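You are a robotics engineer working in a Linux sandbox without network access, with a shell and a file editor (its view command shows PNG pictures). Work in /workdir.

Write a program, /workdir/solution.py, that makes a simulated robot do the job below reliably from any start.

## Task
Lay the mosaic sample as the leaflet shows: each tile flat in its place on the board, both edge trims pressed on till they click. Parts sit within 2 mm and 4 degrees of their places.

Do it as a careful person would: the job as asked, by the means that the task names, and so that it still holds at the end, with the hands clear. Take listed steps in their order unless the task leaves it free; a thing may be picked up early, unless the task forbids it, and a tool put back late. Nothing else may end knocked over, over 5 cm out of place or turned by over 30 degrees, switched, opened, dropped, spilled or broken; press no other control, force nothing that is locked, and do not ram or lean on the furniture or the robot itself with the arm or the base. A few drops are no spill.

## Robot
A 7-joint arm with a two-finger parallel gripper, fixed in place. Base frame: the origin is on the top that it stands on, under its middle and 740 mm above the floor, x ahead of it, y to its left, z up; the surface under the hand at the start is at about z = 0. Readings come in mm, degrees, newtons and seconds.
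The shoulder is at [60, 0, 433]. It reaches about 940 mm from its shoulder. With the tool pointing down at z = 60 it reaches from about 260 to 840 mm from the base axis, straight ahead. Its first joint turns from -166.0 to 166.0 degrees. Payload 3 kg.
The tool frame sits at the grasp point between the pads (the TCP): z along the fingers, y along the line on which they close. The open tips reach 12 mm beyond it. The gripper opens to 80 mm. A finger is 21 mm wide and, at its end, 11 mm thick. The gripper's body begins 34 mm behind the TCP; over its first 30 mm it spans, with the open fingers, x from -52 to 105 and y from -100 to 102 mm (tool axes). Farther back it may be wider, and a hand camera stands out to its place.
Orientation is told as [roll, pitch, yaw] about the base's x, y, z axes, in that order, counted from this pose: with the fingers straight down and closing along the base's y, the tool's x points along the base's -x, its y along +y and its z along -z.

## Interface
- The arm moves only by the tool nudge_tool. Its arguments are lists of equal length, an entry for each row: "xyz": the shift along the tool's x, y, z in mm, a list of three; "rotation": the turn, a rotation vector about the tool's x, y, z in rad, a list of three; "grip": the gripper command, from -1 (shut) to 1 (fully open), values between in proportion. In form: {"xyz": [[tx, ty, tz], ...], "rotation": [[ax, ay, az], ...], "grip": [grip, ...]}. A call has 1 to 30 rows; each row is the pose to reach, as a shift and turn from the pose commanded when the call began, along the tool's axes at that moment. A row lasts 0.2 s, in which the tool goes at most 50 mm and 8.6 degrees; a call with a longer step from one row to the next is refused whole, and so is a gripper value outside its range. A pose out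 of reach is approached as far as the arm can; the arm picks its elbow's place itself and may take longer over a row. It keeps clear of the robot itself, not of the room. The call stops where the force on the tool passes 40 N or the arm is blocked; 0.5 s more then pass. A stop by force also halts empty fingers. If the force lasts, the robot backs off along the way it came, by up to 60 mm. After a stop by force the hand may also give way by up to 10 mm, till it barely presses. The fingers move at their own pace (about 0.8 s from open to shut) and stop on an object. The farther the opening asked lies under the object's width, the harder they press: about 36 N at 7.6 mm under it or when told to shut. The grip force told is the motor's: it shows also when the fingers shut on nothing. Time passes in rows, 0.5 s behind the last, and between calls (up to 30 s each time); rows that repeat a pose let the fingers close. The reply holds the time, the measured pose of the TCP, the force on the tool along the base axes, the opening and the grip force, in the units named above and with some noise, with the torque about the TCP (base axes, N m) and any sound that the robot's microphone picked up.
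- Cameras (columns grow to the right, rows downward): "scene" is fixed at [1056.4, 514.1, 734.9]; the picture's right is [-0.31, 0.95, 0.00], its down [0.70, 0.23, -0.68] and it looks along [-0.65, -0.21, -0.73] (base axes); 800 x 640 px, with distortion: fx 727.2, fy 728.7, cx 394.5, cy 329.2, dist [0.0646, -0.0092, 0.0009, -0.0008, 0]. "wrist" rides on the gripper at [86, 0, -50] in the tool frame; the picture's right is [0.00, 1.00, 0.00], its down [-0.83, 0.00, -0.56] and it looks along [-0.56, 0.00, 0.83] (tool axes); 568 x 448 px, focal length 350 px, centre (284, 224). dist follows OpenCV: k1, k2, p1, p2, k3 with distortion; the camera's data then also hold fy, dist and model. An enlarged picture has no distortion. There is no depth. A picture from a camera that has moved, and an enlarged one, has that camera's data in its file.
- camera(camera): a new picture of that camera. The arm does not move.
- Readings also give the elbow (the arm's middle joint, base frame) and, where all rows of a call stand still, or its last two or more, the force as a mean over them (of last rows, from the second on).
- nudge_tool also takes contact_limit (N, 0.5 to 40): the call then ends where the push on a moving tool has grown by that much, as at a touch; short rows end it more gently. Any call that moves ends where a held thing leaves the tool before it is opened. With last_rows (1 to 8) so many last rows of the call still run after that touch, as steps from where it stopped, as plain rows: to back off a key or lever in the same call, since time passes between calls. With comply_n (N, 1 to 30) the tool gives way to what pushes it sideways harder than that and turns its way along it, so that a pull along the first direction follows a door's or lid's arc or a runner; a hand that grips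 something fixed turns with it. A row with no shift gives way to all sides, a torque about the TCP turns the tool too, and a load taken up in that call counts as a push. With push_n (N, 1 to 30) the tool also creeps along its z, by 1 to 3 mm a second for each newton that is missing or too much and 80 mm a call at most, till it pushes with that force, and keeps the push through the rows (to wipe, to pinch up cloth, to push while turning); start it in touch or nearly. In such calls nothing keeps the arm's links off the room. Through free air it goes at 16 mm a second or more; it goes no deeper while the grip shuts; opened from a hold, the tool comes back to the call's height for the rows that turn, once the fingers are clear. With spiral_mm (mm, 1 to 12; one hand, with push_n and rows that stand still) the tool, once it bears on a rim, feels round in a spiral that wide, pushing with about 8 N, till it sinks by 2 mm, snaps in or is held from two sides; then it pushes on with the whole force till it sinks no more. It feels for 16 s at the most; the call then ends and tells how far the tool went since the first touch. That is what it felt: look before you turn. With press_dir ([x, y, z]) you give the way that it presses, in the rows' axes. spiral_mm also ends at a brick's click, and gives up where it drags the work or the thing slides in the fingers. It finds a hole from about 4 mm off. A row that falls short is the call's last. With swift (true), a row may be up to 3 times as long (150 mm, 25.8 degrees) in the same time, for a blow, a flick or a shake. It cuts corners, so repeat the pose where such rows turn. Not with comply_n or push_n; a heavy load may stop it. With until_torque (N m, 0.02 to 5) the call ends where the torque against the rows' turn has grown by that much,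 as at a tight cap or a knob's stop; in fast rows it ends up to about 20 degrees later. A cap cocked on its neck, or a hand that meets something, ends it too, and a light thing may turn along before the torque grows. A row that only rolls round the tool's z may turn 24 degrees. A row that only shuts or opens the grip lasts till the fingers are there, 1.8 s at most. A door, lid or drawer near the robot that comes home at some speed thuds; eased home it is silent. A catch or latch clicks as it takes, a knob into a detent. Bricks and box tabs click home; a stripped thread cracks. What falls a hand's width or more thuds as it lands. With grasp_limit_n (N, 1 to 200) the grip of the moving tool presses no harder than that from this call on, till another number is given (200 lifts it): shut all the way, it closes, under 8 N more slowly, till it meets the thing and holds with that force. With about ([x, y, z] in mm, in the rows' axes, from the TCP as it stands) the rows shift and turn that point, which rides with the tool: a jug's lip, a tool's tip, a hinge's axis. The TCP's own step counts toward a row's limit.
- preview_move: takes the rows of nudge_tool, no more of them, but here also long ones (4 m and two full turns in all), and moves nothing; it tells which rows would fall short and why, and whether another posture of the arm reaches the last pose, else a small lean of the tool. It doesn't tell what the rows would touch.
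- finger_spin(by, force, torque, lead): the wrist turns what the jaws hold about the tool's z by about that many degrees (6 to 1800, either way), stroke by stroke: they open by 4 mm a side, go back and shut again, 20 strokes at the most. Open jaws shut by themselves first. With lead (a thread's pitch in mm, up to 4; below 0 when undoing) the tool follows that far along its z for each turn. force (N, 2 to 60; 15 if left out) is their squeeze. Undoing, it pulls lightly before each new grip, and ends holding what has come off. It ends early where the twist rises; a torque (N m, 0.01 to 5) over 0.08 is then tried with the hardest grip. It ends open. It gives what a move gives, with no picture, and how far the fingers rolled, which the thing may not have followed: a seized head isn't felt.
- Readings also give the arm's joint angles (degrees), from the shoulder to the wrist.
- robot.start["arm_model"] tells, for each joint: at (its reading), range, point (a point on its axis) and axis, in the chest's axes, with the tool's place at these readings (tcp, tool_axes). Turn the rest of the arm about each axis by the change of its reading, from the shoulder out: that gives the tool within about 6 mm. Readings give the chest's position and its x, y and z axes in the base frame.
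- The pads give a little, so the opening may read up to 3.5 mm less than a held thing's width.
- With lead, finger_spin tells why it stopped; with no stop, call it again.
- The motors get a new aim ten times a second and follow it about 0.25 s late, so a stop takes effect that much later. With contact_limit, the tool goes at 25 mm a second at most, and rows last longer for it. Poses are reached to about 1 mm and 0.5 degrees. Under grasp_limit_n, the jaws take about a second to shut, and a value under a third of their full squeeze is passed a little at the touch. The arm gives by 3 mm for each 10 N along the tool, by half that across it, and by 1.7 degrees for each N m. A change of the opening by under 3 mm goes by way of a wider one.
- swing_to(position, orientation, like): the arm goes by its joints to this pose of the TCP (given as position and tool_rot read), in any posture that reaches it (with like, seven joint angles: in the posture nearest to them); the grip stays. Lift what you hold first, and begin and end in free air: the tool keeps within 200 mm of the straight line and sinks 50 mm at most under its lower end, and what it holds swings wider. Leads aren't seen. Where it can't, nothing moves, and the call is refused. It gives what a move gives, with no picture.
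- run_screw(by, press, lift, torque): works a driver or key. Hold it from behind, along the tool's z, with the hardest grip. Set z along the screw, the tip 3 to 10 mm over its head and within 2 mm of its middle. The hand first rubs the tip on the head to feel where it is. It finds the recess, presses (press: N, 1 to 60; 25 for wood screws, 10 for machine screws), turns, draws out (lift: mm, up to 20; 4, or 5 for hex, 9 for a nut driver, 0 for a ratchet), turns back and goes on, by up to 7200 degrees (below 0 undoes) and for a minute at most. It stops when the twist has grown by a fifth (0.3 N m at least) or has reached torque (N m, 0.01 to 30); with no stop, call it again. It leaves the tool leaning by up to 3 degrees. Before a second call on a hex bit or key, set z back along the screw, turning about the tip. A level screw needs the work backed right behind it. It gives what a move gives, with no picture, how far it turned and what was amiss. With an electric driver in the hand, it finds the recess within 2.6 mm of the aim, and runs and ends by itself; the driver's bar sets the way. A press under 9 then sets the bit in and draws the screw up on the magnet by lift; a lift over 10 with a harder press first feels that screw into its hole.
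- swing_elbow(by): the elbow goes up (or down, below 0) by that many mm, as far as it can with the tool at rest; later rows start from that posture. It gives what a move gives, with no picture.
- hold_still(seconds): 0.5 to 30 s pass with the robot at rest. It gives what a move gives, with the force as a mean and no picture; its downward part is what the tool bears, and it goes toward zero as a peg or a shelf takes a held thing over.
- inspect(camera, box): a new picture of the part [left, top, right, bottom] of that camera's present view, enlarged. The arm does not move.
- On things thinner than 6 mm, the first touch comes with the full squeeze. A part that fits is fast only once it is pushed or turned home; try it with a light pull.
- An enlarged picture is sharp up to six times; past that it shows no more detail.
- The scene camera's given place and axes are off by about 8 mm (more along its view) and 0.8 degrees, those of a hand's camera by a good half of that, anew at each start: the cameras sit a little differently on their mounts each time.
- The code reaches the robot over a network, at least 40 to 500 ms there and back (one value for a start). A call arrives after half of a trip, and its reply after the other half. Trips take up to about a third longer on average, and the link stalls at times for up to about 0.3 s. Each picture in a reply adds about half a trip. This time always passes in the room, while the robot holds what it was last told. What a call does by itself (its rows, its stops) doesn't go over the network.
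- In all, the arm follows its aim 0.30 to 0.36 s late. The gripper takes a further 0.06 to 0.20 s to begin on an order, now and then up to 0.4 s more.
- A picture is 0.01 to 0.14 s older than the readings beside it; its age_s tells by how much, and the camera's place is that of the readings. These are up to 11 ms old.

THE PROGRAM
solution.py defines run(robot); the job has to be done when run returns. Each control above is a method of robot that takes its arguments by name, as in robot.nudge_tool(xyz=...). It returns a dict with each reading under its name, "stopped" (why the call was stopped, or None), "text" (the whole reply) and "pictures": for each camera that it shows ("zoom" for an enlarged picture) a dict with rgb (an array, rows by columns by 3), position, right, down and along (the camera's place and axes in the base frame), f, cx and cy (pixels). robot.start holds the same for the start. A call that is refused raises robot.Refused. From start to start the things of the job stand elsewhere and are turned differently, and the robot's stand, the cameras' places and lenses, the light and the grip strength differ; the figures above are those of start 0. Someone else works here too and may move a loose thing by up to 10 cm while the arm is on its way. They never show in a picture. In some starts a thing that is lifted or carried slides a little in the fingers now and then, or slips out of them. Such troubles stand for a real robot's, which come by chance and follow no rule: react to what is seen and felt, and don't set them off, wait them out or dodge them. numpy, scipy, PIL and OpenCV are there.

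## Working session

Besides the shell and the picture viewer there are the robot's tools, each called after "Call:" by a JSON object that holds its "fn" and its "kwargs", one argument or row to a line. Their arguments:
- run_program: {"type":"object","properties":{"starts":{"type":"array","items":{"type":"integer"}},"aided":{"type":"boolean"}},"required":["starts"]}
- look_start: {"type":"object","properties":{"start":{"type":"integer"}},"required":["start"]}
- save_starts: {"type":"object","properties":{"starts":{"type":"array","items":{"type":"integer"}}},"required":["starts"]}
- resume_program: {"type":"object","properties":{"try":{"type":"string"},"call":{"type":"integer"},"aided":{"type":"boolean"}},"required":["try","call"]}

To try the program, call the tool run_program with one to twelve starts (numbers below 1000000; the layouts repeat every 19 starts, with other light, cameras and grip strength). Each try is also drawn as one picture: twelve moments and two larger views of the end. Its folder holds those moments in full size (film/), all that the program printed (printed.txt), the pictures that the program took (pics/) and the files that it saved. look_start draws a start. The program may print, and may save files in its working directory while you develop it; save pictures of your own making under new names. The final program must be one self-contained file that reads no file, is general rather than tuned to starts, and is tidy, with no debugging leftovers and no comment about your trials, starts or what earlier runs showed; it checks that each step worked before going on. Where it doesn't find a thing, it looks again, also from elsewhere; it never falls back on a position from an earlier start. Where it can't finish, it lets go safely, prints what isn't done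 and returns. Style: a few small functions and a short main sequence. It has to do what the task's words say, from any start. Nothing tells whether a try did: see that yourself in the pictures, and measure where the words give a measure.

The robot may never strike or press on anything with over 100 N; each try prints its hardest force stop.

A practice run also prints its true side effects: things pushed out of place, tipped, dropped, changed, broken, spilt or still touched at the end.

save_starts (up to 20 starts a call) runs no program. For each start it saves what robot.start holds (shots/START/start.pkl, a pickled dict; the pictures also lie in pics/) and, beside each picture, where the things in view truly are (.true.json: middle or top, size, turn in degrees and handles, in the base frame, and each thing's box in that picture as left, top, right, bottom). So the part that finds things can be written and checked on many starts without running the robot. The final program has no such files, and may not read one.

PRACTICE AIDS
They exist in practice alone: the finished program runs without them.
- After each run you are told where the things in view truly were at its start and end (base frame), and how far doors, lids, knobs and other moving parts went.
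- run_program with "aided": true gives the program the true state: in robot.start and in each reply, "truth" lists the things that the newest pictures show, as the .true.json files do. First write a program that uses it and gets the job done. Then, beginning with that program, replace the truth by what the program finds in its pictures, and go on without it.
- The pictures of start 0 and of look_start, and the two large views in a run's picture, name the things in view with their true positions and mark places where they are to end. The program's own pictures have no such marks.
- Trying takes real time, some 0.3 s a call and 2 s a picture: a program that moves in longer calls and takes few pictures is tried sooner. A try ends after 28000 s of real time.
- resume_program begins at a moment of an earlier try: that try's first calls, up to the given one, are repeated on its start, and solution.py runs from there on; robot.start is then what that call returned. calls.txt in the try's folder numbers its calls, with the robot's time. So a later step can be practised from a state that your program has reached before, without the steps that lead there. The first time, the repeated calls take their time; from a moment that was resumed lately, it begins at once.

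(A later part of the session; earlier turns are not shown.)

View /workdir/v/a.png

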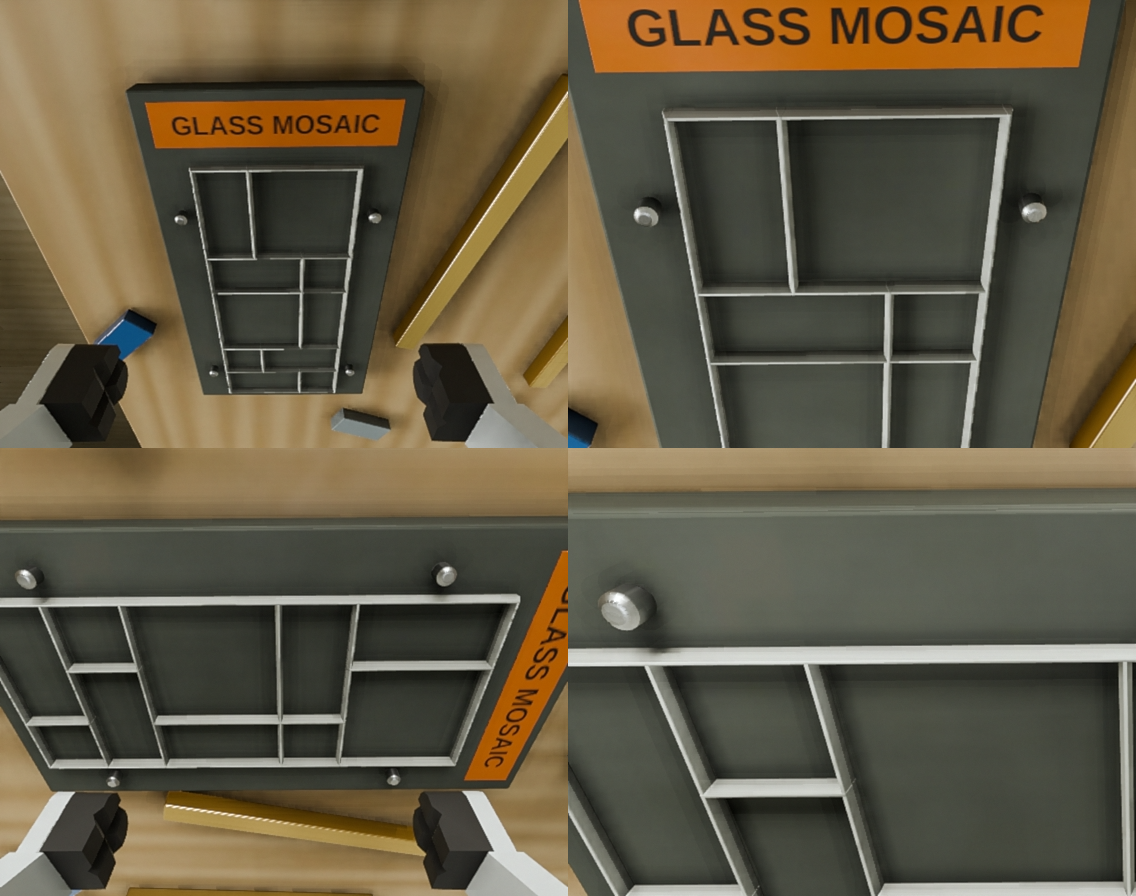

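```bash
cd /workdir; mkdir -p dev; cat > dev/lib0.py <<'EOF'
import numpy as np, json, pickle
from scipy.spatial.transform import Rotation as Rot
np.set_printoptions(precision=2,suppress=True,linewidth=150)
R0=np.diag([-1.,1,-1])
def pose(r): return np.array(r['position']), Rot.from_euler('xyz',r['tool_rot'],degrees=True).as_matrix()@R0
def ori(yaw,pitch=0,roll=0): return Rot.from_euler('ZYX',[yaw,pitch,roll],degrees=True).as_matrix()@R0
class A:
    def __init__(s,robot):
        s.robot=robot; s.r=robot.start; s.p,s.R=pose(s.r); s.g=1; s.log=[]
    def go(s,p,R=None,grip=None,step=40,hold=0,tag='',**kw):
        R=s.R if R is None else R
        if grip is not None: s.g=grip
        d=s.R.T@(np.array(p,float)-s.p); w=Rot.from_matrix(s.R.T@R).as_rotvec()
        n=int(max(np.linalg.norm(d)/step,np.degrees(np.linalg.norm(w))/8))+1
        t=[(i+1)/n for i in range(n)]+[1]*hold
        s.r=s.robot.nudge_tool(xyz=[(d*k).tolist() for k in t],rotation=[(w*k).tolist() for k in t],grip=[s.g]*len(t),**kw)
        s.p,s.R=np.array(p,float),R
        s.show(tag)
        return s.r
    def show(s,tag=''):
        m,Rm=pose(s.r)
        print(tag,'t',s.r['t'],'cmd',s.p,'err',m-s.p,np.degrees(Rot.from_matrix(Rm@s.R.T).as_rotvec()),'F',s.r['contact_force'],'w',s.r['gripper_width'],s.r['grip_force'],s.r['stopped'] or '', s.r.get('sound',''))
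    def still(s,t=0.5):
        s.r=s.robot.hold_still(seconds=t); s.show('still')
    def shot(s,tag,box=(0,0,568,448),cam='wrist'):
        r=s.robot.inspect(camera=cam,box=list(box))
        s.log.append((tag,{k:v for k,v in s.r.items() if k!='pictures'},r['pictures']['zoom']))
        return r
    def scene_at(s,p,w=134):
        c=s.robot.start['pictures']['scene']; d=np.array(p)-c['position']
        u=c['cx']+c['f']*(d@c['right'])/(d@c['along']); v=c['cy']+c['f']*(d@c['down'])/(d@c['along'])
        u=np.clip(u,w/2,800-w/2); v=np.clip(v,w*.4,640-w*.4)
        s.shot('scene',[int(u-w/2),int(v-w*.4),int(u+w/2),int(v+w*.4)],'scene')
    def save(s): pickle.dump(s.log,open('log.pkl','wb'))
EOF
cat dev/lib0.py > solution.py; cat >> solution.py <<'EOF'
def run(robot):
    a=A(robot)
    b=np.array([476,285,0.])
    def B(x,y,z): return b+Rot.from_euler('z',45,degrees=True).apply([x,y,z])
    a.go([470,200,280],ori(45)); a.still(); a.still(1)
    for yaw,p in [(45,B(0,0,150)),(45,B(-40,0,90)),(45,B(40,20,70)),(135,B(0,20,150)),(135,B(-50,0,70)),(135,B(50,0,70)),(200,B(0,0,130)),(90,B(0,0,130)),(-45,B(0,-20,150)),(-45,B(-50,0,70)),(-45,B(50,0,70)),(0,B(0,0,200))]:
        if abs(yaw-np.degrees(np.arctan2(*(a.R@R0)[1::-1,0])))>170: a.go(a.p,ori(45))
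        a.go(p,ori(yaw),hold=2); a.still(); a.shot('cal')
    for pitch,roll in [(25,0),(-20,0),(0,20)]:
        a.go(B(0,0,130),ori(45,pitch,roll),hold=2); a.still(); a.shot('cal')
    a.go(B(0,0,100),ori(45),hold=2,grip=-1); a.still(); a.shot('shut'); a.scene_at(a.p)
    for d in ([.3,0,0],[.3,0,0],[0,.5,0],[-.5,0,0],[0,-.3,.3],[0,0,-.3],[1,1,0]):
        a.go(a.p+d,tag='small')
    for nm,p,z0 in [('table',B(0,-100,0),22),('pocket',B(-54,13,0),36),('label',B(-100,0,0),36),('rib',B(24,-13,0),40),('stud',B(-54,48,0),44)]:
        a.go(p+[0,0,60],ori(45)); a.go(p+[0,0,z0],hold=2); a.still()
        r=a.go(p+[0,0,z0-20],step=1,contact_limit=3,tag=nm)
        print(r['text'])
        a.still()
        if nm=='table': a.scene_at(p)
        a.p,a.R=pose(a.r)
        a.go(a.p+[0,0,20],hold=2)
        a.p,a.R=pose(a.r)
    a.go(B(0,0,150),grip=1)
    for tgt in ([235,47,20],[149,-196,20],[246,86,20],[570,632,20],[675,519,20],[200,0,20]):
        for yaw in (0,90,-90,180):
            d=a.R.T@(np.array(tgt)-a.p); w=Rot.from_matrix(a.R.T@ori(yaw)).as_rotvec()
            r=robot.preview_move(xyz=[d.tolist()],rotation=[w.tolist()],grip=[1])
            print(tgt,yaw,r['text'],[k for k in r if k not in('text',)] if yaw==0 else '')
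    a.save()
EOF
python3 -c "
import json,numpy as np
for s in range(19):
    T=json.load(open(f'shots/{s}/pics/000_scene.true.json'))['things']
    L=[(int(np.hypot(t['centre'][0]-60,t['centre'][1])),t['centre'][:2]) for t in T if 'leaf' not in t['name']]
    print(s,sorted(L)[:2],max(L))
"
```

```text
0 [(181, [235.0, 47.0]), (269, [303.0, 117.0])] (812, [570.0, 632.0])
1 [(215, [149.0, -196.0]), (219, [275.0, -45.0])] (744, [764.0, -241.0])
2 [(273, [289.0, -150.0]), (312, [351.0, -115.0])] (793, [846.0, -112.0])
3 [(204, [246.0, 86.0]), (245, [305.0, 14.0])] (804, [675.0, 519.0])
4 [(205, [175.0, -170.0]), (244, [104.0, -240.0])] (810, [786.0, -360.0])
5 [(175, [124.0, -163.0]), (213, [-23.0, -197.0])] (688, [728.0, -165.0])
6 [(170, [229.0, 26.0]), (205, [171.0, 173.0])] (741, [770.0, 213.0])
7 [(215, [185.0, 176.0]), (225, [273.0, 74.0])] (783, [638.0, 529.0])
8 [(195, [176.0, 157.0]), (224, [280.0, 43.0])] (750, [657.0, 455.0])
9 [(280, [270.0, 186.0]), (293, [350.0, 44.0])] (823, [695.0, 524.0])
10 [(273, [195.0, 238.0]), (359, [276.0, 287.0])] (811, [582.0, 621.0])
11 [(167, [212.0, -70.0]), (255, [242.0, -180.0])] (801, [804.0, -297.0])
12 [(267, [250.0, -189.0]), (329, [90.0, -328.0])] (833, [838.0, -300.0])
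13 [(276, [53.0, 276.0]), (284, [259.0, 204.0])] (776, [749.0, 359.0])
14 [(224, [101.0, -221.0]), (323, [-177.0, -220.0])] (782, [416.0, -697.0])
15 [(231, [233.0, 154.0]), (235, [279.0, 86.0])] (713, [663.0, 382.0])
16 [(162, [222.0, -13.0]), (172, [179.0, 125.0])] (682, [741.0, 50.0])
17 [(220, [158.0, -197.0]), (318, [298.0, -212.0])] (797, [847.0, -128.0])
18 [(107, [157.0, -47.0]), (145, [204.0, 23.0])] (792, [850.0, 62.0])
```

Call:
{"fn": "run_program", "kwargs": {
  "starts": [3]
}}

```text
start 3: the program ran to its end; ended at 123 s after 116 calls; force stops 0; side effects: none; picture: runs/004_start3/film.png
truly, at the start (base frame, mm): sample board middle [476.0, 285.0, 11.0], turned 45.0 degrees; large mosaic tile middle [474.0, 528.0, 5.0], turned -2.0 degrees; long mosaic tile middle [389.0, 102.0, 5.0], turned -72.0 degrees; small mosaic tile middle [691.0, 468.0, 5.0], turned 25.0 degrees; long mosaic tile middle [246.0, 86.0, 5.0], turned -175.0 degrees; long mosaic tile middle [555.0, 463.0, 5.0], turned 109.0 degrees; large mosaic tile middle [331.0, 184.0, 5.0], turned 45.0 degrees; long mosaic tile middle [305.0, 14.0, 5.0], turned -172.0 degrees; small mosaic tile middle [196.0, 336.0, 5.0], turned 58.0 degrees; small mosaic tile middle [675.0, 519.0, 5.0], turned 108.0 degrees; long mosaic tile middle [596.0, 246.0, 5.0], turned 180.0 degrees; edge trim middle [381.0, 345.0, 6.0], turned 31.0 degrees; edge trim middle [346.0, 447.0, 6.0], turned 41.0 degrees
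truly, at the end (base frame, mm): sample board middle [476.0, 285.0, 11.0], turned 45.0 degrees; large mosaic tile middle [474.0, 528.0, 5.0], turned -2.0 degrees; long mosaic tile middle [389.0, 102.0, 5.0], turned -72.0 degrees; small mosaic tile middle [691.0, 468.0, 5.0], turned 25.0 degrees; long mosaic tile middle [246.0, 86.0, 5.0], turned -175.0 degrees; long mosaic tile middle [555.0, 463.0, 5.0], turned 109.0 degrees; long mosaic tile middle [305.0, 14.0, 5.0], turned -172.0 degrees; small mosaic tile middle [675.0, 519.0, 5.0], turned 108.0 degrees; long mosaic tile middle [596.0, 246.0, 5.0], turned 180.0 degrees; edge trim middle [381.0, 345.0, 6.0], turned 31.0 degrees; edge trim middle [346.0, 447.0, 6.0], turned 41.0 degrees; leaflet middle [231.0, 581.0, 133.0], turned 47.0 degrees
he base axes) 
[246, 86, 20] -90 would fall short: row 1 (row 1: the arm would meet the robot's body; short by 9.0 mm and 4.0 degrees; no clear posture reaches the last pose from here; it does with the tool turned by [0.0, 15.0, 0.0] degrees about the base axes) 
[246, 86, 20] 180 every row is in reach 
[570, 632, 20] 0 would fall short: row 1 (row 1: the arm is stretched; short by 37.0 mm and 5.0 degrees; no clear posture reaches the last pose from here) ['stopped', 'would fall short', 'pictures']
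[570, 632, 20] 90 would fall short: row 1 (row 1: the arm is stretched; short by 38.0 mm and 5.0 degrees; no clear posture reaches the last pose from here) 
[570, 632, 20] -90 would fall short: row 1 (row 1: joint 7 at its end (1 is at the shoulder); short by 38.0 mm and 13.0 degrees; no clear posture reaches the last pose from here) 
[570, 632, 20] 180 would fall short: row 1 (row 1: the arm is stretched; short by 37.0 mm and 12.0 degrees; no clear posture reaches the last pose from here) 
[675, 519, 20] 0 would fall short: row 1 (row 1: the arm is stretched; short by 29.0 mm and 4.0 degrees; no clear posture reaches the last pose from here) ['stopped', 'would fall short', 'pictures']
[675, 519, 20] 90 would fall short: row 1 (row 1: the arm is stretched; short by 29.0 mm and 4.0 degrees; no clear posture reaches the last pose from here) 
[675, 519, 20] -90 would fall short: row 1 (row 1: joint 7 at its end (1 is at the shoulder); short by 28.0 mm and 10.0 degrees; no clear posture reaches the last pose from here) 
[675, 519, 20] 180 would fall short: row 1 (row 1: the arm is stretched; short by 28.0 mm and 11.0 degrees; no clear posture reaches the last pose from here) 
[200, 0, 20] 0 would fall short: row 1 (row 1: the arm would meet the robot's body; short by 76.0 mm and 8.0 degrees; no clear posture reaches the last pose from here) ['stopped', 'would fall short', 'pictures']
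[200, 0, 20] 90 would fall short: row 1 (row 1: the arm would meet the robot's body; short by 82.0 mm and 9.0 degrees; no clear posture reaches the last pose from here) 
[200, 0, 20] -90 would fall short: row 1 (row 1: the arm would meet the robot's body; short by 84.0 mm and 27.0 degrees; no clear posture reaches the last pose from here) 
[200, 0, 20] 180 would fall short: row 1 (row 1: the arm would meet the robot's body; short by 18.0 mm and 6.0 degrees; no clear posture reaches the last pose from here; it does with the tool turned by [-11.0, 11.0, 0.0] degrees about the base axes)
```

```bash
cd /workdir; ls runs/004_start3; grep -v -E "^(elbow|chest|joint|moment|grip|tool_rot)" runs/004_start3/printed.txt | cut -c1-260 | head -150
```

```text
calls.txt
film
film.png
log.pkl
pics
printed.txt
solution.py
 t 2.0 cmd [470. 200. 280.] err [-2.5  0.5  1.2] [-0.14 -0.14 -0.1 ] F [0.4, 0.8, -0.5] w 80.0 0.0  
still t 3.0 cmd [470. 200. 280.] err [-2.5  0.2  1.1] [-0.   -0.14 -0.1 ] F [0.0, 0.6, 0.8] w 80.0 0.0  
still t 4.6 cmd [470. 200. 280.] err [-2.5  0.2  1.1] [-0.   -0.14 -0.1 ] F [0.4, -0.3, -0.2] w 80.0 0.2  
 t 6.6 cmd [476. 285. 150.] err [-3.2 -0.9 -1. ] [-0.   -0.14 -0.2 ] F [-0.1, 0.1, -0.1] w 80.0 0.1  
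still t 7.7 cmd [476. 285. 150.] err [-3.2 -0.9 -0.9] [-0.   -0.14 -0.2 ] F [0.4, 0.9, 0.2] w 80.0 0.0  
 t 9.3 cmd [447.72 256.72  90.  ] err [-3.82 -0.22  1.3 ] [-0.   -0.14 -0.2 ] F [-0.5, 0.1, 0.4] w 80.0 0.0  
still t 10.4 cmd [447.72 256.72  90.  ] err [-3.72 -0.22  1.4 ] [-0.   -0.14 -0.2 ] F [0.4, 0.4, 0.3] w 80.0 0.0  
 t 12.3 cmd [490.14 327.43  70.  ] err [-1.14 -2.23 -0.2 ] [-0.   -0.14 -0.2 ] F [0.9, -0.2, 0.1] w 80.0 0.1  
still t 13.3 cmd [490.14 327.43  70.  ] err [-1.24 -2.13 -0.2 ] [-0.   -0.14 -0.2 ] F [-1.1, -0.1, -0.2] w 80.0 0.0  
 t 17.0 cmd [461.86 299.14 150.  ] err [ 0.14  0.96 -0.3 ] [-0.07 -0.21 -0.1 ] F [0.0, 0.9, 1.0] w 80.0 0.0  
still t 18.2 cmd [461.86 299.14 150.  ] err [ 0.24  0.96 -0.3 ] [-0.07 -0.21 -0.1 ] F [-0.3, -0.4, -0.3] w 80.0 0.1  
 t 20.1 cmd [440.64 249.64  70.  ] err [ 0.86 -1.44  0.6 ] [-0.07 -0.21 -0.1 ] F [0.6, 0.0, 0.3] w 80.0 0.0  
still t 21.1 cmd [440.64 249.64  70.  ] err [ 0.96 -1.44  0.7 ] [-0.07 -0.21 -0.1 ] F [0.3, 0.2, -0.5] w 80.0 0.0  
 t 23.0 cmd [511.36 320.36  70.  ] err [-2.26 -0.26  0.3 ] [ 0.14  0.14 -0.1 ] F [0.3, 0.6, 0.4] w 80.0 0.0  
still t 24.1 cmd [511.36 320.36  70.  ] err [-2.26 -0.46  0.3 ] [ 0.14  0.14 -0.1 ] F [-0.3, 0.2, 0.1] w 80.0 0.0  
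 t 27.1 cmd [476. 285. 130.] err [ 0.7 -1.  -0.3] [ 0.16 -0.15 -0.1 ] F [0.3, 0.3, -0.7] w 80.0 0.1  
still t 28.2 cmd [476. 285. 130.] err [ 0.7 -0.9 -0.3] [ 0.16 -0.15 -0.1 ] F [0.2, 0.6, 0.0] w 80.0 0.1  
 t 33.1 cmd [476. 285. 130.] err [-0.4 -0.3  0. ] [ 0.07  0.21 -0.  ] F [-0.1, -0.1, -0.2] w 80.0 0.1  
 t 35.4 cmd [476. 285. 130.] err [-0.3 -0.7  0.2] [ 0.2 -0.  -0.1] F [-0.4, -0.6, 0.0] w 80.0 0.0  
still t 36.5 cmd [476. 285. 130.] err [-0.3 -0.7  0.3] [ 0.2 -0.  -0.2] F [0.2, -0.7, -0.1] w 80.0 0.1  
 t 41.2 cmd [490.14 270.86 150.  ] err [0.16 0.14 1.  ] [ 0.14 -0.14  0.  ] F [0.0, 0.3, 0.6] w 80.0 0.1  
still t 42.2 cmd [490.14 270.86 150.  ] err [0.16 0.04 1.  ] [ 0.14 -0.14  0.  ] F [0.0, -0.5, -0.5] w 80.0 0.1  
 t 44.1 cmd [440.64 249.64  70.  ] err [ 0.16 -0.34  2.2 ] [ 0.14 -0.14  0.  ] F [-1.0, -0.2, 0.2] w 80.0 0.0  
still t 45.2 cmd [440.64 249.64  70.  ] err [ 0.26 -0.24  2.4 ] [ 0.14 -0.14  0.  ] F [-0.9, 0.8, -0.4] w 80.0 0.0  
 t 47.0 cmd [511.36 320.36  70.  ] err [0.54 1.24 3.5 ] [0.07 0.07 0.  ] F [0.6, 0.4, 0.2] w 80.0 0.0  
still t 48.1 cmd [511.36 320.36  70.  ] err [0.54 1.24 3.6 ] [ 0.14 -0.   -0.  ] F [-0.2, -0.7, 0.1] w 80.0 0.2  
 t 50.5 cmd [476. 285. 200.] err [0.9 1.4 0.8] [ 0.1 -0.1 -0.2] F [-0.7, 0.7, 0.9] w 80.0 0.0  
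still t 51.6 cmd [476. 285. 200.] err [1.  1.4 0.6] [ 0.1 -0.1 -0.2] F [-0.5, -1.0, -0.1] w 80.0 0.0  
 t 54.3 cmd [476. 285. 130.] err [0.  0.  0.1] [-0.01  0.13 -0.14] F [0.2, 0.0, 0.2] w 80.0 0.1  
still t 55.4 cmd [476. 285. 130.] err [0.1 0.  0.1] [ 0.06  0.06 -0.14] F [-0.1, -0.3, 0.6] w 80.0 0.1  
 t 57.8 cmd [476. 285. 130.] err [ 0.7 -0.3 -0.2] [0.07 0.07 0.03] F [0.4, 0.4, -0.2] w 80.0 0.0  
still t 58.9 cmd [476. 285. 130.] err [ 0.7 -0.3 -0.2] [0.07 0.07 0.03] F [-0.2, -0.4, 0.1] w 80.0 0.1  
 t 61.0 cmd [476. 285. 130.] err [ 0.1 -0.9  0.3] [-0.14 -0.14 -0.1 ] F [0.4, -0.2, 0.9] w 80.0 0.0  
still t 62.0 cmd [476. 285. 130.] err [ 0.1 -0.8  0.2] [-0.14 -0.14 -0.1 ] F [0.0, -0.1, 0.8] w 80.0 0.1  
 t 63.9 cmd [476. 285. 100.] err [-1.  -0.8  0. ] [-0.14  0.14  0.1 ] F [-0.3, -1.0, 0.5] w 0.0 29.2  
still t 65.0 cmd [476. 285. 100.] err [-1.  -0.7  0.1] [-0.14  0.14  0.2 ] F [-0.3, -0.4, -0.7] w 0.0 29.2  
small t 66.2 cmd [476.3 285.  100. ] err [-0.3 -0.8 -0.1] [-0.14  0.14  0.1 ] F [-0.4, 0.7, 0.3] w 0.0 29.6  
small t 67.1 cmd [476.6 285.  100. ] err [-0.6 -0.8 -0.1] [-0.14  0.14  0.1 ] F [-0.5, -0.4, -0.3] w 0.0 28.7  
small t 68.0 cmd [476.6 285.5 100. ] err [-0.5  0.2  0. ] [-0.14  0.14  0.1 ] F [0.6, 0.2, 0.5] w 0.0 29.0  
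small t 69.0 cmd [476.1 285.5 100. ] err [ 0.   0.3 -1. ] [-0.14  0.14  0.2 ] F [-0.3, -0.1, 0.0] w 0.0 28.5  
small t 69.9 cmd [476.1 285.2 100.3] err [ 0.   0.5 -0.4] [-0.14  0.14  0.1 ] F [-1.2, -0.1, 0.5] w 0.0 29.3  
small t 70.9 cmd [476.1 285.2 100. ] err [ 0.   0.5 -0.1] [-0.14  0.14  0.1 ] F [0.7, -0.1, -0.2] w 0.0 28.8  
small t 71.8 cmd [477.1 286.2 100. ] err [ 0.  -0.3  0.9] [-0.14  0.14  0.1 ] F [0.6, 1.3, 0.2] w 0.0 29.1  
 t 73.2 cmd [546.71 214.29  60.  ] err [-0.91  2.11  0.7 ] [-0.14  0.28  0.2 ] F [-0.1, 0.5, 0.1] w 0.0 29.0  
 t 74.5 cmd [546.71 214.29  22.  ] err [-0.41  1.81  0.4 ] [-0.14  0.14  0.2 ] F [-0.1, 0.2, -0.5] w 0.0 29.8  
still t 75.6 cmd [546.71 214.29  22.  ] err [-0.31  1.71  0.5 ] [-0.14  0.14  0.2 ] F [0.4, 0.1, 0.5] w 0.0 29.3  
table t 78.9 cmd [546.71 214.29   2.  ] err [-0.51  0.81  9.9 ] [-0.14  0.14  0.2 ] F [0.4, 0.0, 0.6] w 0.0 29.2 stopped in row 14: the force on the tool changed by as much as was asked; the commanded pose now lies on the row's line, as far along as the tool g
t: 78.9
position: [546.2, 215.1, 11.9]
contact_force: [0.4, 0.0, 0.6]
stopped in row 14: the force on the tool changed by as much as was asked; the commanded pose now lies on the row's line, as far along as the tool got
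still t 80.0 cmd [546.71 214.29   2.  ] err [ 0.09  0.21 10.2 ] [-0.14  0.14  0.1 ] F [-0.3, 0.0, -0.5] w 0.0 29.2  
 t 81.5 cmd [546.8 214.5  32.2] err [-0.4 -1.2 -0.3] [0. 0. 0.] F [-1.3, -0.6, -0.6] w 0.0 28.8  
 t 83.0 cmd [428.62 256.01  60.  ] err [ 0.68  3.29 -2.2 ] [ 0.   -0.28 -0.  ] F [0.1, 0.1, 0.0] w 0.0 29.0  
 t 84.3 cmd [428.62 256.01  36.  ] err [-0.02  2.89 -0.2 ] [-0.   -0.14 -0.  ] F [0.6, -0.7, -0.3] w 0.0 29.1  
still t 85.4 cmd [428.62 256.01  36.  ] err [-0.12  2.89 -0.2 ] [-0.   -0.14 -0.  ] F [0.4, 0.4, -0.1] w 0.0 29.2  
pocket t 88.2 cmd [428.62 256.01  16.  ] err [-0.52  1.39 12.  ] [-0.   -0.14 -0.  ] F [0.4, -0.5, 0.1] w 0.0 29.5 stopped in row 11: the force on the tool changed by as much as was asked; the commanded pose now lies on the row's line, as far along as the tool
t: 88.2
position: [428.1, 257.4, 28.0]
contact_force: [0.4, -0.5, 0.1]
stopped in row 11: the force on the tool changed by as much as was asked; the commanded pose now lies on the row's line, as far along as the tool got
still t 89.2 cmd [428.62 256.01  16.  ] err [-0.52  1.39 12.  ] [-0.   -0.14 -0.  ] F [-0.5, -0.1, 0.4] w 0.0 28.9  
 t 90.6 cmd [428.1 257.4  48. ] err [-1.3 -0.2 -0.9] [0. 0. 0.] F [-0.4, -0.5, 0.4] w 0.0 29.2  
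 t 91.7 cmd [405.29 214.29  60.  ] err [0.91 0.91 1.7 ] [ 0.07 -0.21 -0.  ] F [0.0, 0.4, 0.8] w 0.0 28.9  
 t 93.2 cmd [405.29 214.29  36.  ] err [ 2.51 -0.79  1.5 ] [-0.   -0.14 -0.  ] F [0.3, 0.2, -0.8] w 0.0 29.5  
still t 94.2 cmd [405.29 214.29  36.  ] err [ 2.51 -0.79  1.6 ] [-0.   -0.14 -0.  ] F [0.2, -0.1, -0.1] w 0.0 29.5  
label t 97.2 cmd [405.29 214.29  16.  ] err [ 2.21 -0.39 11.9 ] [-0.   -0.14 -0.  ] F [0.4, -0.2, 0.4] w 0.0 29.0 stopped in row 12: the force on the tool changed by as much as was asked; the commanded pose now lies on the row's line, as far along as the tool 
t: 97.2
position: [407.5, 213.9, 27.9]
contact_force: [0.4, -0.2, 0.4]
stopped in row 12: the force on the tool changed by as much as was asked; the commanded pose now lies on the row's line, as far along as the tool got
still t 98.2 cmd [405.29 214.29  16.  ] err [ 2.21 -0.39 11.9 ] [-0.   -0.14 -0.  ] F [-0.3, -0.6, 0.4] w 0.0 29.4  
 t 99.6 cmd [407.5 213.9  47.9] err [-0.7 -1.4  0.3] [0. 0. 0.] F [0.0, -0.1, -0.1] w 0.0 29.0  
 t 101.1 cmd [502.16 292.78  60.  ] err [-1.76 -0.38 -0.4 ] [ 0.21  0.21 -0.  ] F [0.1, -0.2, -0.3] w 0.0 29.1  
 t 102.5 cmd [502.16 292.78  40.  ] err [-2.66  0.02 -1.  ] [0.35 0.07 0.  ] F [-0.1, 0.6, 0.5] w 0.0 29.1  
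still t 103.6 cmd [502.16 292.78  40.  ] err [-2.66  0.02 -0.9 ] [0.35 0.07 0.  ] F [-0.9, 0.0, -0.6] w 0.0 29.6  
rib t 107.3 cmd [502.16 292.78  20.  ] err [0.44 1.22 8.1 ] [0.35 0.07 0.  ] F [-0.5, 0.0, 0.9] w 0.0 29.0 stopped in row 16: the force on the tool changed by as much as was asked; the commanded pose now lies on the row's line, as far along as the tool got 
t: 107.3
position: [502.6, 294.0, 28.1]
contact_force: [-0.5, 0.0, 0.9]
stopped in row 16: the force on the tool changed by as much as was asked; the commanded pose now lies on the row's line, as far along as the tool got
still t 108.4 cmd [502.16 292.78  20.  ] err [0.44 1.22 8.1 ] [0.35 0.07 0.  ] F [-0.1, 0.3, -0.4] w 0.0 29.0  
 t 109.7 cmd [502.6 294.   48.1] err [-1.9 -0.4 -0.3] [0. 0. 0.] F [0.0, -0.7, 0.3] w 0.0 29.3  
 t 111.1 cmd [403.88 280.76  60.  ] err [ 2.22  0.54 -0.8 ] [-0.07 -0.07 -0.1 ] F [0.4, -0.1, -0.1] w 0.0 29.1  
 t 112.4 cmd [403.88 280.76  44.  ] err [ 2.82  0.44 -1.7 ] [-0.14  0.   -0.1 ] F [-0.3, 0.9, 0.2] w 0.0 29.4  
still t 113.5 cmd [403.88 280.76  44.  ] err [ 2.72  0.34 -1.7 ] [-0.21  0.07 -0.1 ] F [0.2, -0.3, -0.3] w 0.0 29.4  
stud t 116.9 cmd [403.88 280.76  24.  ] err [ 1.52  1.04 10.  ] [-0.21  0.07 -0.1 ] F [0.1, 0.1, 0.0] w 0.0 29.3 stopped in row 14: the force on the tool changed by as much as was asked; the commanded pose now lies on the row's line, as far along as the tool g
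t: 116.9
position: [405.4, 281.8, 34.0]
contact_force: [0.1, 0.1, 0.0]
stopped in row 14: the force on the tool changed by as much as was asked; the commanded pose now lies on the row's line, as far along as the tool got
still t 118.0 cmd [403.88 280.76  24.  ] err [ 1.52  1.04 10.  ] [-0.21  0.07 -0.1 ] F [-0.6, 0.3, 0.5] w 0.0 28.8  
 t 119.3 cmd [405.4 281.8  54. ] err [-0.4 -1.5 -0.6] [0. 0. 0.] F [0.6, 0.0, 0.8] w 0.0 29.5  
 t 120.7 cmd [476. 285. 150.] err [ 2.   1.1 -0.8] [ 0.07 -0.07 -0.  ] F [0.2, -0.4, 0.0] w 80.1 0.1  
[235, 47, 20] 0 would fall short: row 1 (row 1: the arm would meet the robot's body; short by 35.0 mm and 4.0 degrees; no clear posture reaches the last pose from here; it does with the tool turned by [0.0, 15.0, 0.0] degrees about the base axes) ['stopped', '
[235, 47, 20] 90 would fall short: row 1 (row 1: the arm would meet the robot's body; short by 35.0 mm and 4.0 degrees; no clear posture reaches the last pose from here; it does with the tool turned by [0.0, 15.0, 0.0] degrees about the base axes) 
[235, 47, 20] -90 would fall short: row 1 (row 1: the arm would meet the robot's body; short by 23.0 mm and 9.0 degrees; no clear posture reaches the last pose from here; it does with the tool turned by [0.0, 15.0, 0.0] degrees about the base axes) 
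[235, 47, 20] 180 every row is in reach 
[149, -196, 20] 0 would fall short: row 1 (row 1: the arm would meet the robot's body; short by 163.0 mm and 12.0 degrees; no clear posture reaches the last pose from here) ['stopped', 'would fall short', 'pictures']
[149, -196, 20] 90 would fall short: row 1 (row 1: the arm would meet the robot's body; short by 216.0 mm and 16.0 degrees; another posture of the arm reaches the last pose) 
[149, -196, 20] -90 would fall short: row 1 (row 1: the arm would meet the robot's body; short by 175.0 mm and 40.0 degrees; no clear posture reaches the last pose from here; it does with the tool turned by [0.0, 15.0, 0.0] degrees about the base axes) 
[149, -196, 20] 180 would fall short: row 1 (row 1: the arm would meet the robot's body; short by 138.0 mm and 31.0 degrees; no clear posture reaches the last pose from here) 
[246, 86, 20] 0 would fall short: row 1 (row 1: the arm would meet the robot's body; short by 28.0 mm and 4.0 degrees; no clear posture reaches the last pose from here; it does with the tool turned by [-11.0, 11.0, 0.0] degrees about the base axes) ['stopped',
[246, 86, 20] 90 would fall short: row 1 (row 1: the arm would meet the robot's body; short by 18.0 mm and 3.0 degrees; no clear posture reaches the last pose from here; it does with the tool turned by [-11.0, 11.0, 0.0] degrees about the base axes) 
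[246, 86, 20] -90 would fall short: row 1 (row 1: the arm would meet the robot's body; short by 9.0 mm and 4.0 degrees; no clear posture reaches the last pose from here; it does with the tool turned by [0.0, 15.0, 0.0] degrees about the base axes) 
[246, 86, 20] 180 every row is in reach 
[570, 632, 20] 0 would fall short: row 1 (row 1: the arm is stretched; short by 37.0 mm and 5.0 degrees; no clear posture reaches the last pose from here) ['stopped', 'would fall short', 'pictures']
[570, 632, 20] 90 would fall short: row 1 (row 1: the arm is stretched; short by 38.0 mm and 5.0 degrees; no clear posture reaches the last pose from here) 
[570, 632, 20] -90 would fall short: row 1 (row 1: joint 7 at its end (1 is at the shoulder); short by 38.0 mm and 13.0 degrees; no clear posture reaches the last pose from here) 
[570, 632, 20] 180 would fall short: row 1 (row 1: the arm is stretched; short by 37.0 mm and 12.0 degrees; no clear posture reaches the last pose from here) 
[675, 519, 20] 0 would fall short: row 1 (row 1: the arm is stretched; short by 29.0 mm and 4.0 degrees; no clear posture reaches the last pose from here) ['stopped', 'would fall short', 'pictures']
[675, 519, 20] 90 would fall short: row 1 (row 1: the arm is stretched; short by 29.0 mm and 4.0 degrees; no clear posture reaches the last pose from here) 
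[675, 519, 20] -90 would fall short: row 1 (row 1: joint 7 at its end (1 is at the shoulder); short by 28.0 mm and 10.0 degrees; no clear posture reaches the last pose from here) 
[675, 519, 20] 180 would fall short: row 1 (row 1: the arm is stretched; short by 28.0 mm and 11.0 degrees; no clear posture reaches the last pose from here) 
[200, 0, 20] 0 would fall short: row 1 (row 1: the arm would meet the robot's body; short by 76.0 mm and 8.0 degrees; no clear posture reaches the last pose from here) ['stopped', 'would fall short', 'pictures']
[200, 0, 20] 90 would fall short: row 1 (row 1: the arm would meet the robot's body; short by 82.0 mm and 9.0 degrees; no clear posture reaches the last pose from here) 
[200, 0, 20] -90 would fall short: row 1 (row 1: the arm would meet the robot's body; short by 84.0 mm and 27.0 degrees; no clear posture reaches the last pose from here) 
[200, 0, 20] 180 would fall short: row 1 (row 1: the arm would meet the robot's body; short by 18.0 mm and 6.0 degrees; no clear posture reaches the last pose from here; it does with the tool turned by [-11.0, 11.0, 0.0] degrees about the base axes) 
```

```bash
cd /workdir; python3 -c "
import pickle,cv2,numpy as np,json
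L=pickle.load(open('runs/004_start3/log.pkl','rb'))
print([l[0] for l in L])
I=[l[2]['rgb'][:,:,::-1] for l in L if l[0]!='cal']
I[0]=cv2.resize(I[0],(800,640))
cv2.imwrite('v/a.png',cv2.resize(np.hstack(I),None,fx=.66,fy=.66,interpolation=cv2.INTER_AREA))
for s in range(19):
    T=json.load(open(f'shots/{s}/pics/000_scene.true.json'))['things']
    lf=[t for t in T if t['name']=='leaflet']
    tr=[(t['centre'][:2],t['yaw']) for t in T if 'trim' in t['name']]
    if not lf: print(s,tr); continue
    lf=lf[0]; a=np.radians(lf['yaw']); ex=np.array([np.cos(a),np.sin(a)]); ey=np.array([-ex[1],ex[0]])
    D=sorted([(round(-(np.array(t['centre'][:2])-lf['centre'][:2])@ey-96.5),round((np.array(t['centre'][:2])-lf['centre'][:2])@ex),t['name'][:5],round((t['yaw']-lf['yaw']+90)%180-90)) for t in T if t is not lf])
    print(s,D[:3],tr)
"
```

```text
['cal', 'cal', 'cal', 'cal', 'cal', 'cal', 'cal', 'cal', 'cal', 'cal', 'cal', 'cal', 'cal', 'cal', 'cal', 'shut', 'scene', 'scene']
0 [(46, 74, 'edge ', 4), (78, 262, 'small', 35), (116, 48, 'small', -38)] [([407.0, 533.0], 45.0), ([338.0, 323.0], 40.0)]
1 [(56, -144, 'small', -41), (86, -216, 'long ', -52), (143, -46, 'edge ', -3)] [([451.0, -78.0], 5.0), ([624.0, -87.0], 105.0)]
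2 [(71, 20, 'long ', -27), (123, 148, 'long ', -64), (126, -98, 'edge ', -21)] [([746.0, -150.0], 76.0), ([421.0, -36.0], -15.0)]
3 [([381.0, 345.0], 31.0), ([346.0, 447.0], 41.0)]
4 [(78, 174, 'edge ', 24), (90, -26, 'edge ', -26), (145, 186, 'small', -88)] [([630.0, -97.0], -158.0), ([430.0, -102.0], -28.0)]
5 [(74, -23, 'large', 78), (143, -195, 'edge ', -18), (160, -366, 'long ', 66)] [([290.0, -119.0], 171.0), ([536.0, -184.0], -85.0)]
6 [([171.0, 173.0], 89.0), ([383.0, 70.0], -46.0)]
7 [(75, -129, 'long ', -7), (78, -2, 'small', 76), (81, -253, 'small', 10)] [([385.0, 360.0], 46.0), ([593.0, 264.0], 51.0)]
8 [([392.0, 302.0], 51.0), ([324.0, 319.0], 35.0)]
9 [(90, 328, 'long ', -38), (99, 76, 'edge ', -23), (116, -99, 'small', 71)] [([398.0, 365.0], 48.0), ([352.0, 407.0], 30.0)]
10 [(73, -264, 'large', 14), (73, -82, 'small', 43), (79, 64, 'edge ', 27)] [([535.0, 523.0], 142.0), ([376.0, 663.0], 69.0)]
11 [([482.0, -98.0], 2.0), ([505.0, -32.0], -171.0)]
12 [([440.0, -168.0], 3.0), ([660.0, -113.0], 5.0)]
13 [(50, 19, 'edge ', -1), (62, -174, 'small', -89), (128, -24, 'edge ', -5)] [([430.0, 179.0], -9.0), ([381.0, 104.0], 175.0)]
14 [([101.0, -221.0], -44.0), ([385.0, -481.0], -52.0)]
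15 [(41, -72, 'edge ', -6), (82, 104, 'small', 20), (120, 6, 'long ', 46)] [([222.0, 397.0], -178.0), ([456.0, 51.0], 176.0)]
16 [(73, 95, 'large', 69), (84, -144, 'long ', 28), (102, 237, 'small', -60)] [([421.0, 103.0], 3.0), ([741.0, 50.0], 119.0)]
17 [(61, 61, 'small', 10), (67, -61, 'small', 1), (117, -60, 'edge ', 2)] [([382.0, -113.0], -5.0), ([505.0, -66.0], -2.0)]
18 [(108, -105, 'large', 0), (109, 44, 'edge ', -13), (179, 282, 'small', -51)] [([529.0, 69.0], -3.0), ([507.0, 164.0], -3.0)]
```

View /workdir/v/a.png

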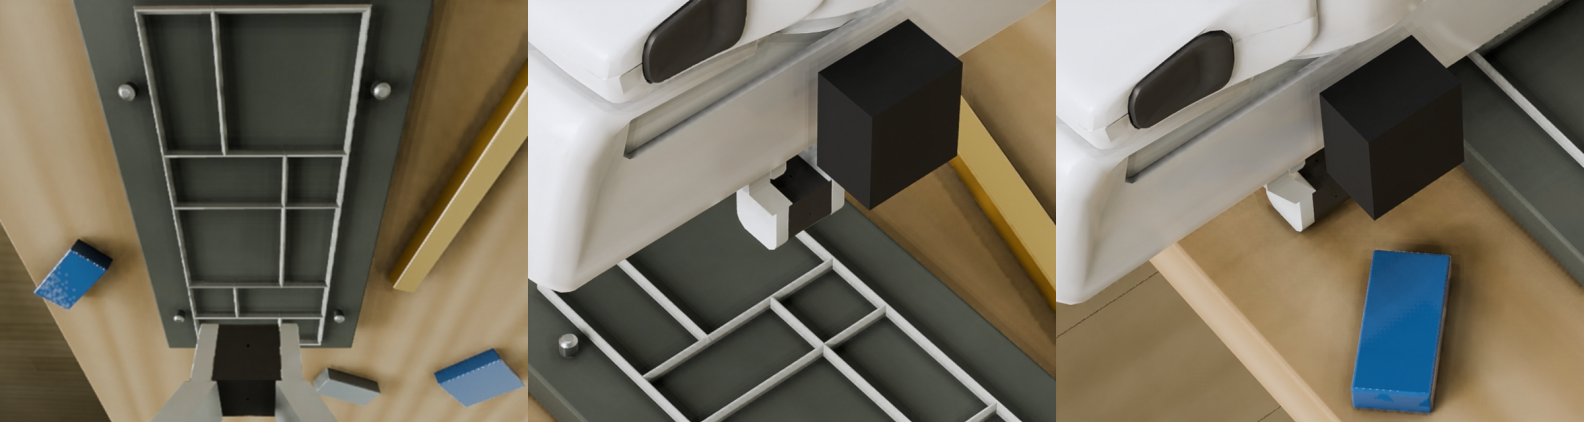

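```bash
cd /workdir; cat dev/lib0.py > solution.py; cat >> solution.py <<'EOF'
def run(robot):
    a=A(robot)
    def show(tag=''):
        m,Rm=pose(a.r)
        print(tag,a.r['t'],'cmd',a.p-base,'meas',m-base,'err',m-a.p,np.degrees(Rot.from_matrix(Rm@a.R.T).as_rotvec()).round(1))
    a.show=show
    base=np.array([476,285,80.])
    a.go([470,200,280],ori(45)); a.go(base,hold=2)
    for i in range(4): a.go(a.p,tag='zero')
    a.go(a.p,hold=10,tag='zero10')
    for i in range(10): a.go(a.p+[.2,0,0],tag='x')
    for i in range(6): a.go(a.p-[.2,0,0],tag='-x')
    for i in range(6): a.go(a.p-[0,0,.3],tag='-z')
    for i in range(4): a.go(a.p+[0,.3,0],hold=5,tag='y hold')
    for i in range(4): a.go(a.p-[0,.3,0],contact_limit=5,tag='y lim')
    for st in (40,5,1):
        a.go(base+[0,0,25],hold=2,tag='up'); a.go(base,step=st,tag=f'down {st}'); a.go(a.p,tag='zero')
    for d in ([60,0,20],[-60,0,20],[0,60,20]):
        a.go(base+d,hold=2,tag='away'); a.go(base,hold=8,tag='back hold8')
        # dither
        k=np.arange(14); amp=2.5*(1-k/13)
        xyz=np.c_[amp*np.cos(k*2.1),amp*np.sin(k*2.1),amp*np.cos(k*np.pi)*.5]
        a.r=robot.nudge_tool(xyz=xyz.tolist(),rotation=[[0,0,0]]*14,grip=[1]*14); show('dither')
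EOF
```

```text
(no output)
```

Call:
{"fn": "run_program", "kwargs": {
  "starts": [3]
}}

```text
start 3: the program ran to its end; ended at 83 s after 55 calls; force stops 0; side effects: none; picture: runs/005_start3/film.png
truly, at the start (base frame, mm): sample board middle [476.0, 285.0, 11.0], turned 45.0 degrees; large mosaic tile middle [474.0, 528.0, 5.0], turned -2.0 degrees; long mosaic tile middle [389.0, 102.0, 5.0], turned -72.0 degrees; small mosaic tile middle [691.0, 468.0, 5.0], turned 25.0 degrees; long mosaic tile middle [246.0, 86.0, 5.0], turned -175.0 degrees; long mosaic tile middle [555.0, 463.0, 5.0], turned 109.0 degrees; large mosaic tile middle [331.0, 184.0, 5.0], turned 45.0 degrees; long mosaic tile middle [305.0, 14.0, 5.0], turned -172.0 degrees; small mosaic tile middle [196.0, 336.0, 5.0], turned 58.0 degrees; small mosaic tile middle [675.0, 519.0, 5.0], turned 108.0 degrees; long mosaic tile middle [596.0, 246.0, 5.0], turned 180.0 degrees; edge trim middle [381.0, 345.0, 6.0], turned 31.0 degrees; edge trim middle [346.0, 447.0, 6.0], turned 41.0 degrees
truly, at the end (base frame, mm): sample board middle [476.0, 285.0, 11.0], turned 45.0 degrees; large mosaic tile middle [474.0, 528.0, 5.0], turned -2.0 degrees; long mosaic tile middle [389.0, 102.0, 5.0], turned -72.0 degrees; small mosaic tile middle [691.0, 468.0, 5.0], turned 25.0 degrees; long mosaic tile middle [246.0, 86.0, 5.0], turned -175.0 degrees; long mosaic tile middle [555.0, 463.0, 5.0], turned 109.0 degrees; large mosaic tile middle [331.0, 184.0, 5.0], turned 45.0 degrees; long mosaic tile middle [305.0, 14.0, 5.0], turned -172.0 degrees; small mosaic tile middle [196.0, 336.0, 5.0], turned 58.0 degrees; small mosaic tile middle [675.0, 519.0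, 5.0], turned 108.0 degrees; long mosaic tile middle [596.0, 246.0, 5.0], turned 180.0 degrees; edge trim middle [381.0, 345.0, 6.0], turned 31.0 degrees; edge trim middle [346.0, 447.0, 6.0], turned 41.0 degrees; leaflet middle [231.0, 581.0, 133.0], turned 47.0 degrees
.1 -0.1]
-z 31.1 cmd [ 0.8  0.  -1.5] meas [ 0.1 -0.1 -0.5] err [-0.7 -0.1  1. ] [-0.  -0.1 -0.1]
-z 32.0 cmd [ 0.8  0.  -1.8] meas [ 0.4 -1.1 -1.6] err [-0.4 -1.1  0.2] [-0.  -0.1 -0.1]
y hold 34.0 cmd [ 0.8  0.3 -1.8] meas [ 0.3 -0.1 -1.3] err [-0.5 -0.4  0.5] [-0.  -0.1 -0.1]
y hold 35.9 cmd [ 0.8  0.6 -1.8] meas [ 0.4 -0.1 -1.3] err [-0.4 -0.7  0.5] [-0.  -0.1 -0.1]
y hold 37.8 cmd [ 0.8  0.9 -1.8] meas [ 0.5  1.  -1.3] err [-0.3  0.1  0.5] [-0.  -0.1 -0.1]
y hold 39.8 cmd [ 0.8  1.2 -1.8] meas [ 0.5  1.  -1.3] err [-0.3 -0.2  0.5] [-0.  -0.1 -0.1]
y lim 40.7 cmd [ 0.8  0.9 -1.8] meas [ 0.5  1.  -1.3] err [-0.3  0.1  0.5] [-0.  -0.1 -0.1]
y lim 41.7 cmd [ 0.8  0.6 -1.8] meas [ 0.6 -0.1 -1.2] err [-0.2 -0.7  0.6] [-0.  -0.1 -0.1]
y lim 42.6 cmd [ 0.8  0.3 -1.8] meas [ 0.7 -1.1 -1.2] err [-0.1 -1.4  0.6] [-0.  -0.1 -0.1]
y lim 43.6 cmd [ 0.8  0.  -1.8] meas [ 0.7 -1.1 -1.2] err [-0.1 -1.1  0.6] [-0.  -0.1 -0.1]
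up 44.9 cmd [ 0.  0. 25.] meas [-0.7 -1.5 24.7] err [-0.7 -1.5 -0.3] [-0.  -0.1 -0.1]
down 40 46.0 cmd [0. 0. 0.] meas [-2.  -1.1 -0.9] err [-2.  -1.1 -0.9] [-0.1 -0.2 -0.1]
zero 47.0 cmd [0. 0. 0.] meas [-2.3 -0.9 -1. ] err [-2.3 -0.9 -1. ] [-0.  -0.1 -0.1]
up 48.3 cmd [ 0.  0. 25.] meas [-3.3 -1.3 24.7] err [-3.3 -1.3 -0.3] [-0.  -0.1 -0.1]
down 5 50.3 cmd [0. 0. 0.] meas [ 0.3  0.  -0.2] err [ 0.3  0.  -0.2] [-0.1 -0.2 -0.1]
zero 51.2 cmd [0. 0. 0.] meas [ 0.2  0.  -0.3] err [ 0.2  0.  -0.3] [-0.  -0.1 -0.1]
up 52.6 cmd [ 0.  0. 25.] meas [-1.9 -0.1 25. ] err [-1.9 -0.1  0. ] [-0.  -0.1 -0.1]
down 1 58.5 cmd [0. 0. 0.] meas [-0.1 -0.1  0.8] err [-0.1 -0.1  0.8] [-0.  -0.1 -0.1]
zero 59.5 cmd [0. 0. 0.] meas [-0.2 -0.2  0.8] err [-0.2 -0.2  0.8] [-0.  -0.1 -0.1]
away 61.1 cmd [60.  0. 20.] meas [60.4 -0.3 20.8] err [ 0.4 -0.3  0.8] [ 0.   0.  -0.1]
back hold8 63.8 cmd [0. 0. 0.] meas [-0.2 -0.5 -0.2] err [-0.2 -0.5 -0.2] [ 0.   0.  -0.1]
dither 67.4 cmd [0. 0. 0.] meas [ 0.1 -0.5  1.5] err [ 0.1 -0.5  1.5] [ 0.   0.  -0.1]
away 68.9 cmd [-60.   0.  20.] meas [-60.   -0.8  18.5] err [ 0.  -0.8 -1.5] [ 0.   0.  -0.1]
back hold8 71.7 cmd [0. 0. 0.] meas [ 1.6 -1.3  0.3] err [ 1.6 -1.3  0.3] [ 0.   0.  -0.1]
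dither 75.2 cmd [0. 0. 0.] meas [-0.1 -0.4  0.5] err [-0.1 -0.4  0.5] [ 0.   0.  -0.1]
away 76.7 cmd [ 0. 60. 20.] meas [-0.2 57.2 19.1] err [-0.2 -2.8 -0.9] [-0.1  0.1 -0. ]
back hold8 79.5 cmd [0. 0. 0.] meas [ 0.  -2.5  1. ] err [ 0.  -2.5  1. ] [ 0.   0.  -0.1]
dither 83.0 cmd [0. 0. 0.] meas [0.8 0.  0. ] err [0.8 0.  0. ] [ 0.   0.  -0.1]
```

```bash
cd /workdir; head -25 runs/005_start3/printed.txt | cut -c1-100
```

```text
 2.0 cmd [ -6. -85. 200.] meas [ -8.5 -84.6 201.2] err [-2.5  0.4  1.2] [-0.1 -0.1 -0. ]
 4.3 cmd [0. 0. 0.] meas [-0.9 -1.5  1.6] err [-0.9 -1.5  1.6] [-0.  -0.1 -0.1]
zero 5.3 cmd [0. 0. 0.] meas [-0.9 -1.4  1.6] err [-0.9 -1.4  1.6] [-0.  -0.1 -0.1]
zero 6.2 cmd [0. 0. 0.] meas [-0.9 -1.4  1.6] err [-0.9 -1.4  1.6] [-0.  -0.1 -0.1]
zero 7.2 cmd [0. 0. 0.] meas [-0.9 -1.4  1.6] err [-0.9 -1.4  1.6] [-0.  -0.1 -0.1]
zero 8.2 cmd [0. 0. 0.] meas [-0.9 -1.4  1.6] err [-0.9 -1.4  1.6] [-0.  -0.1 -0.1]
zero10 11.1 cmd [0. 0. 0.] meas [-0.9 -1.4  1.6] err [-0.9 -1.4  1.6] [-0.  -0.1 -0.1]
x 12.0 cmd [0.2 0.  0. ] meas [ 0.  -0.5  1.5] err [-0.2 -0.5  1.5] [-0.  -0.1 -0.1]
x 13.1 cmd [0.4 0.  0. ] meas [ 0.  -0.6  1.4] err [-0.4 -0.6  1.4] [-0.  -0.1 -0.1]
x 14.0 cmd [0.6 0.  0. ] meas [-0.1 -0.5  0.5] err [-0.7 -0.5  0.5] [-0.  -0.1 -0.1]
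x 14.9 cmd [0.8 0.  0. ] meas [-0.2  0.4  0.6] err [-1.   0.4  0.6] [-0.  -0.1 -0.1]
x 15.9 cmd [1. 0. 0.] meas [-0.2  0.4  0.6] err [-1.2  0.4  0.6] [-0.  -0.1 -0.1]
x 16.8 cmd [1.2 0.  0. ] meas [-0.2  0.4  0.6] err [-1.4  0.4  0.6] [-0.  -0.1 -0.1]
x 17.8 cmd [1.4 0.  0. ] meas [-0.2  0.4  0.6] err [-1.6  0.4  0.6] [-0.  -0.1 -0.1]
x 18.7 cmd [1.6 0.  0. ] meas [1.  0.6 0.5] err [-0.6  0.6  0.5] [-0.  -0.1 -0.1]
x 19.7 cmd [1.8 0.  0. ] meas [0.9 0.6 0.6] err [-0.9  0.6  0.6] [-0.  -0.1 -0.1]
x 20.6 cmd [2. 0. 0.] meas [ 1.  -0.5 -0.4] err [-1.  -0.5 -0.4] [-0.  -0.1 -0.1]
-x 21.6 cmd [1.8 0.  0. ] meas [ 1.1 -0.5 -0.3] err [-0.7 -0.5 -0.3] [-0.  -0.1 -0.1]
-x 22.5 cmd [1.6 0.  0. ] meas [ 1.  -0.5 -0.4] err [-0.6 -0.5 -0.4] [-0.  -0.1 -0.1]
-x 23.5 cmd [1.4 0.  0. ] meas [ 1.1 -0.5 -0.4] err [-0.3 -0.5 -0.4] [-0.  -0.1 -0.1]
-x 24.4 cmd [1.2 0.  0. ] meas [ 0.7  0.6 -0.5] err [-0.5  0.6 -0.5] [-0.  -0.1 -0.1]
-x 25.4 cmd [1. 0. 0.] meas [ 0.8  0.6 -0.5] err [-0.2  0.6 -0.5] [-0.  -0.1 -0.1]
-x 26.3 cmd [0.8 0.  0. ] meas [ 0.8  0.6 -0.5] err [ 0.   0.6 -0.5] [-0.  -0.1 -0.1]
-z 27.3 cmd [ 0.8  0.  -0.3] meas [ 0.8  0.6 -0.5] err [ 0.   0.6 -0.2] [-0.  -0.1 -0.1]
-z 28.2 cmd [ 0.8  0.  -0.6] meas [ 0.8  0.6 -0.5] err [0.  0.6 0.1] [-0.  -0.1 -0.1]
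```

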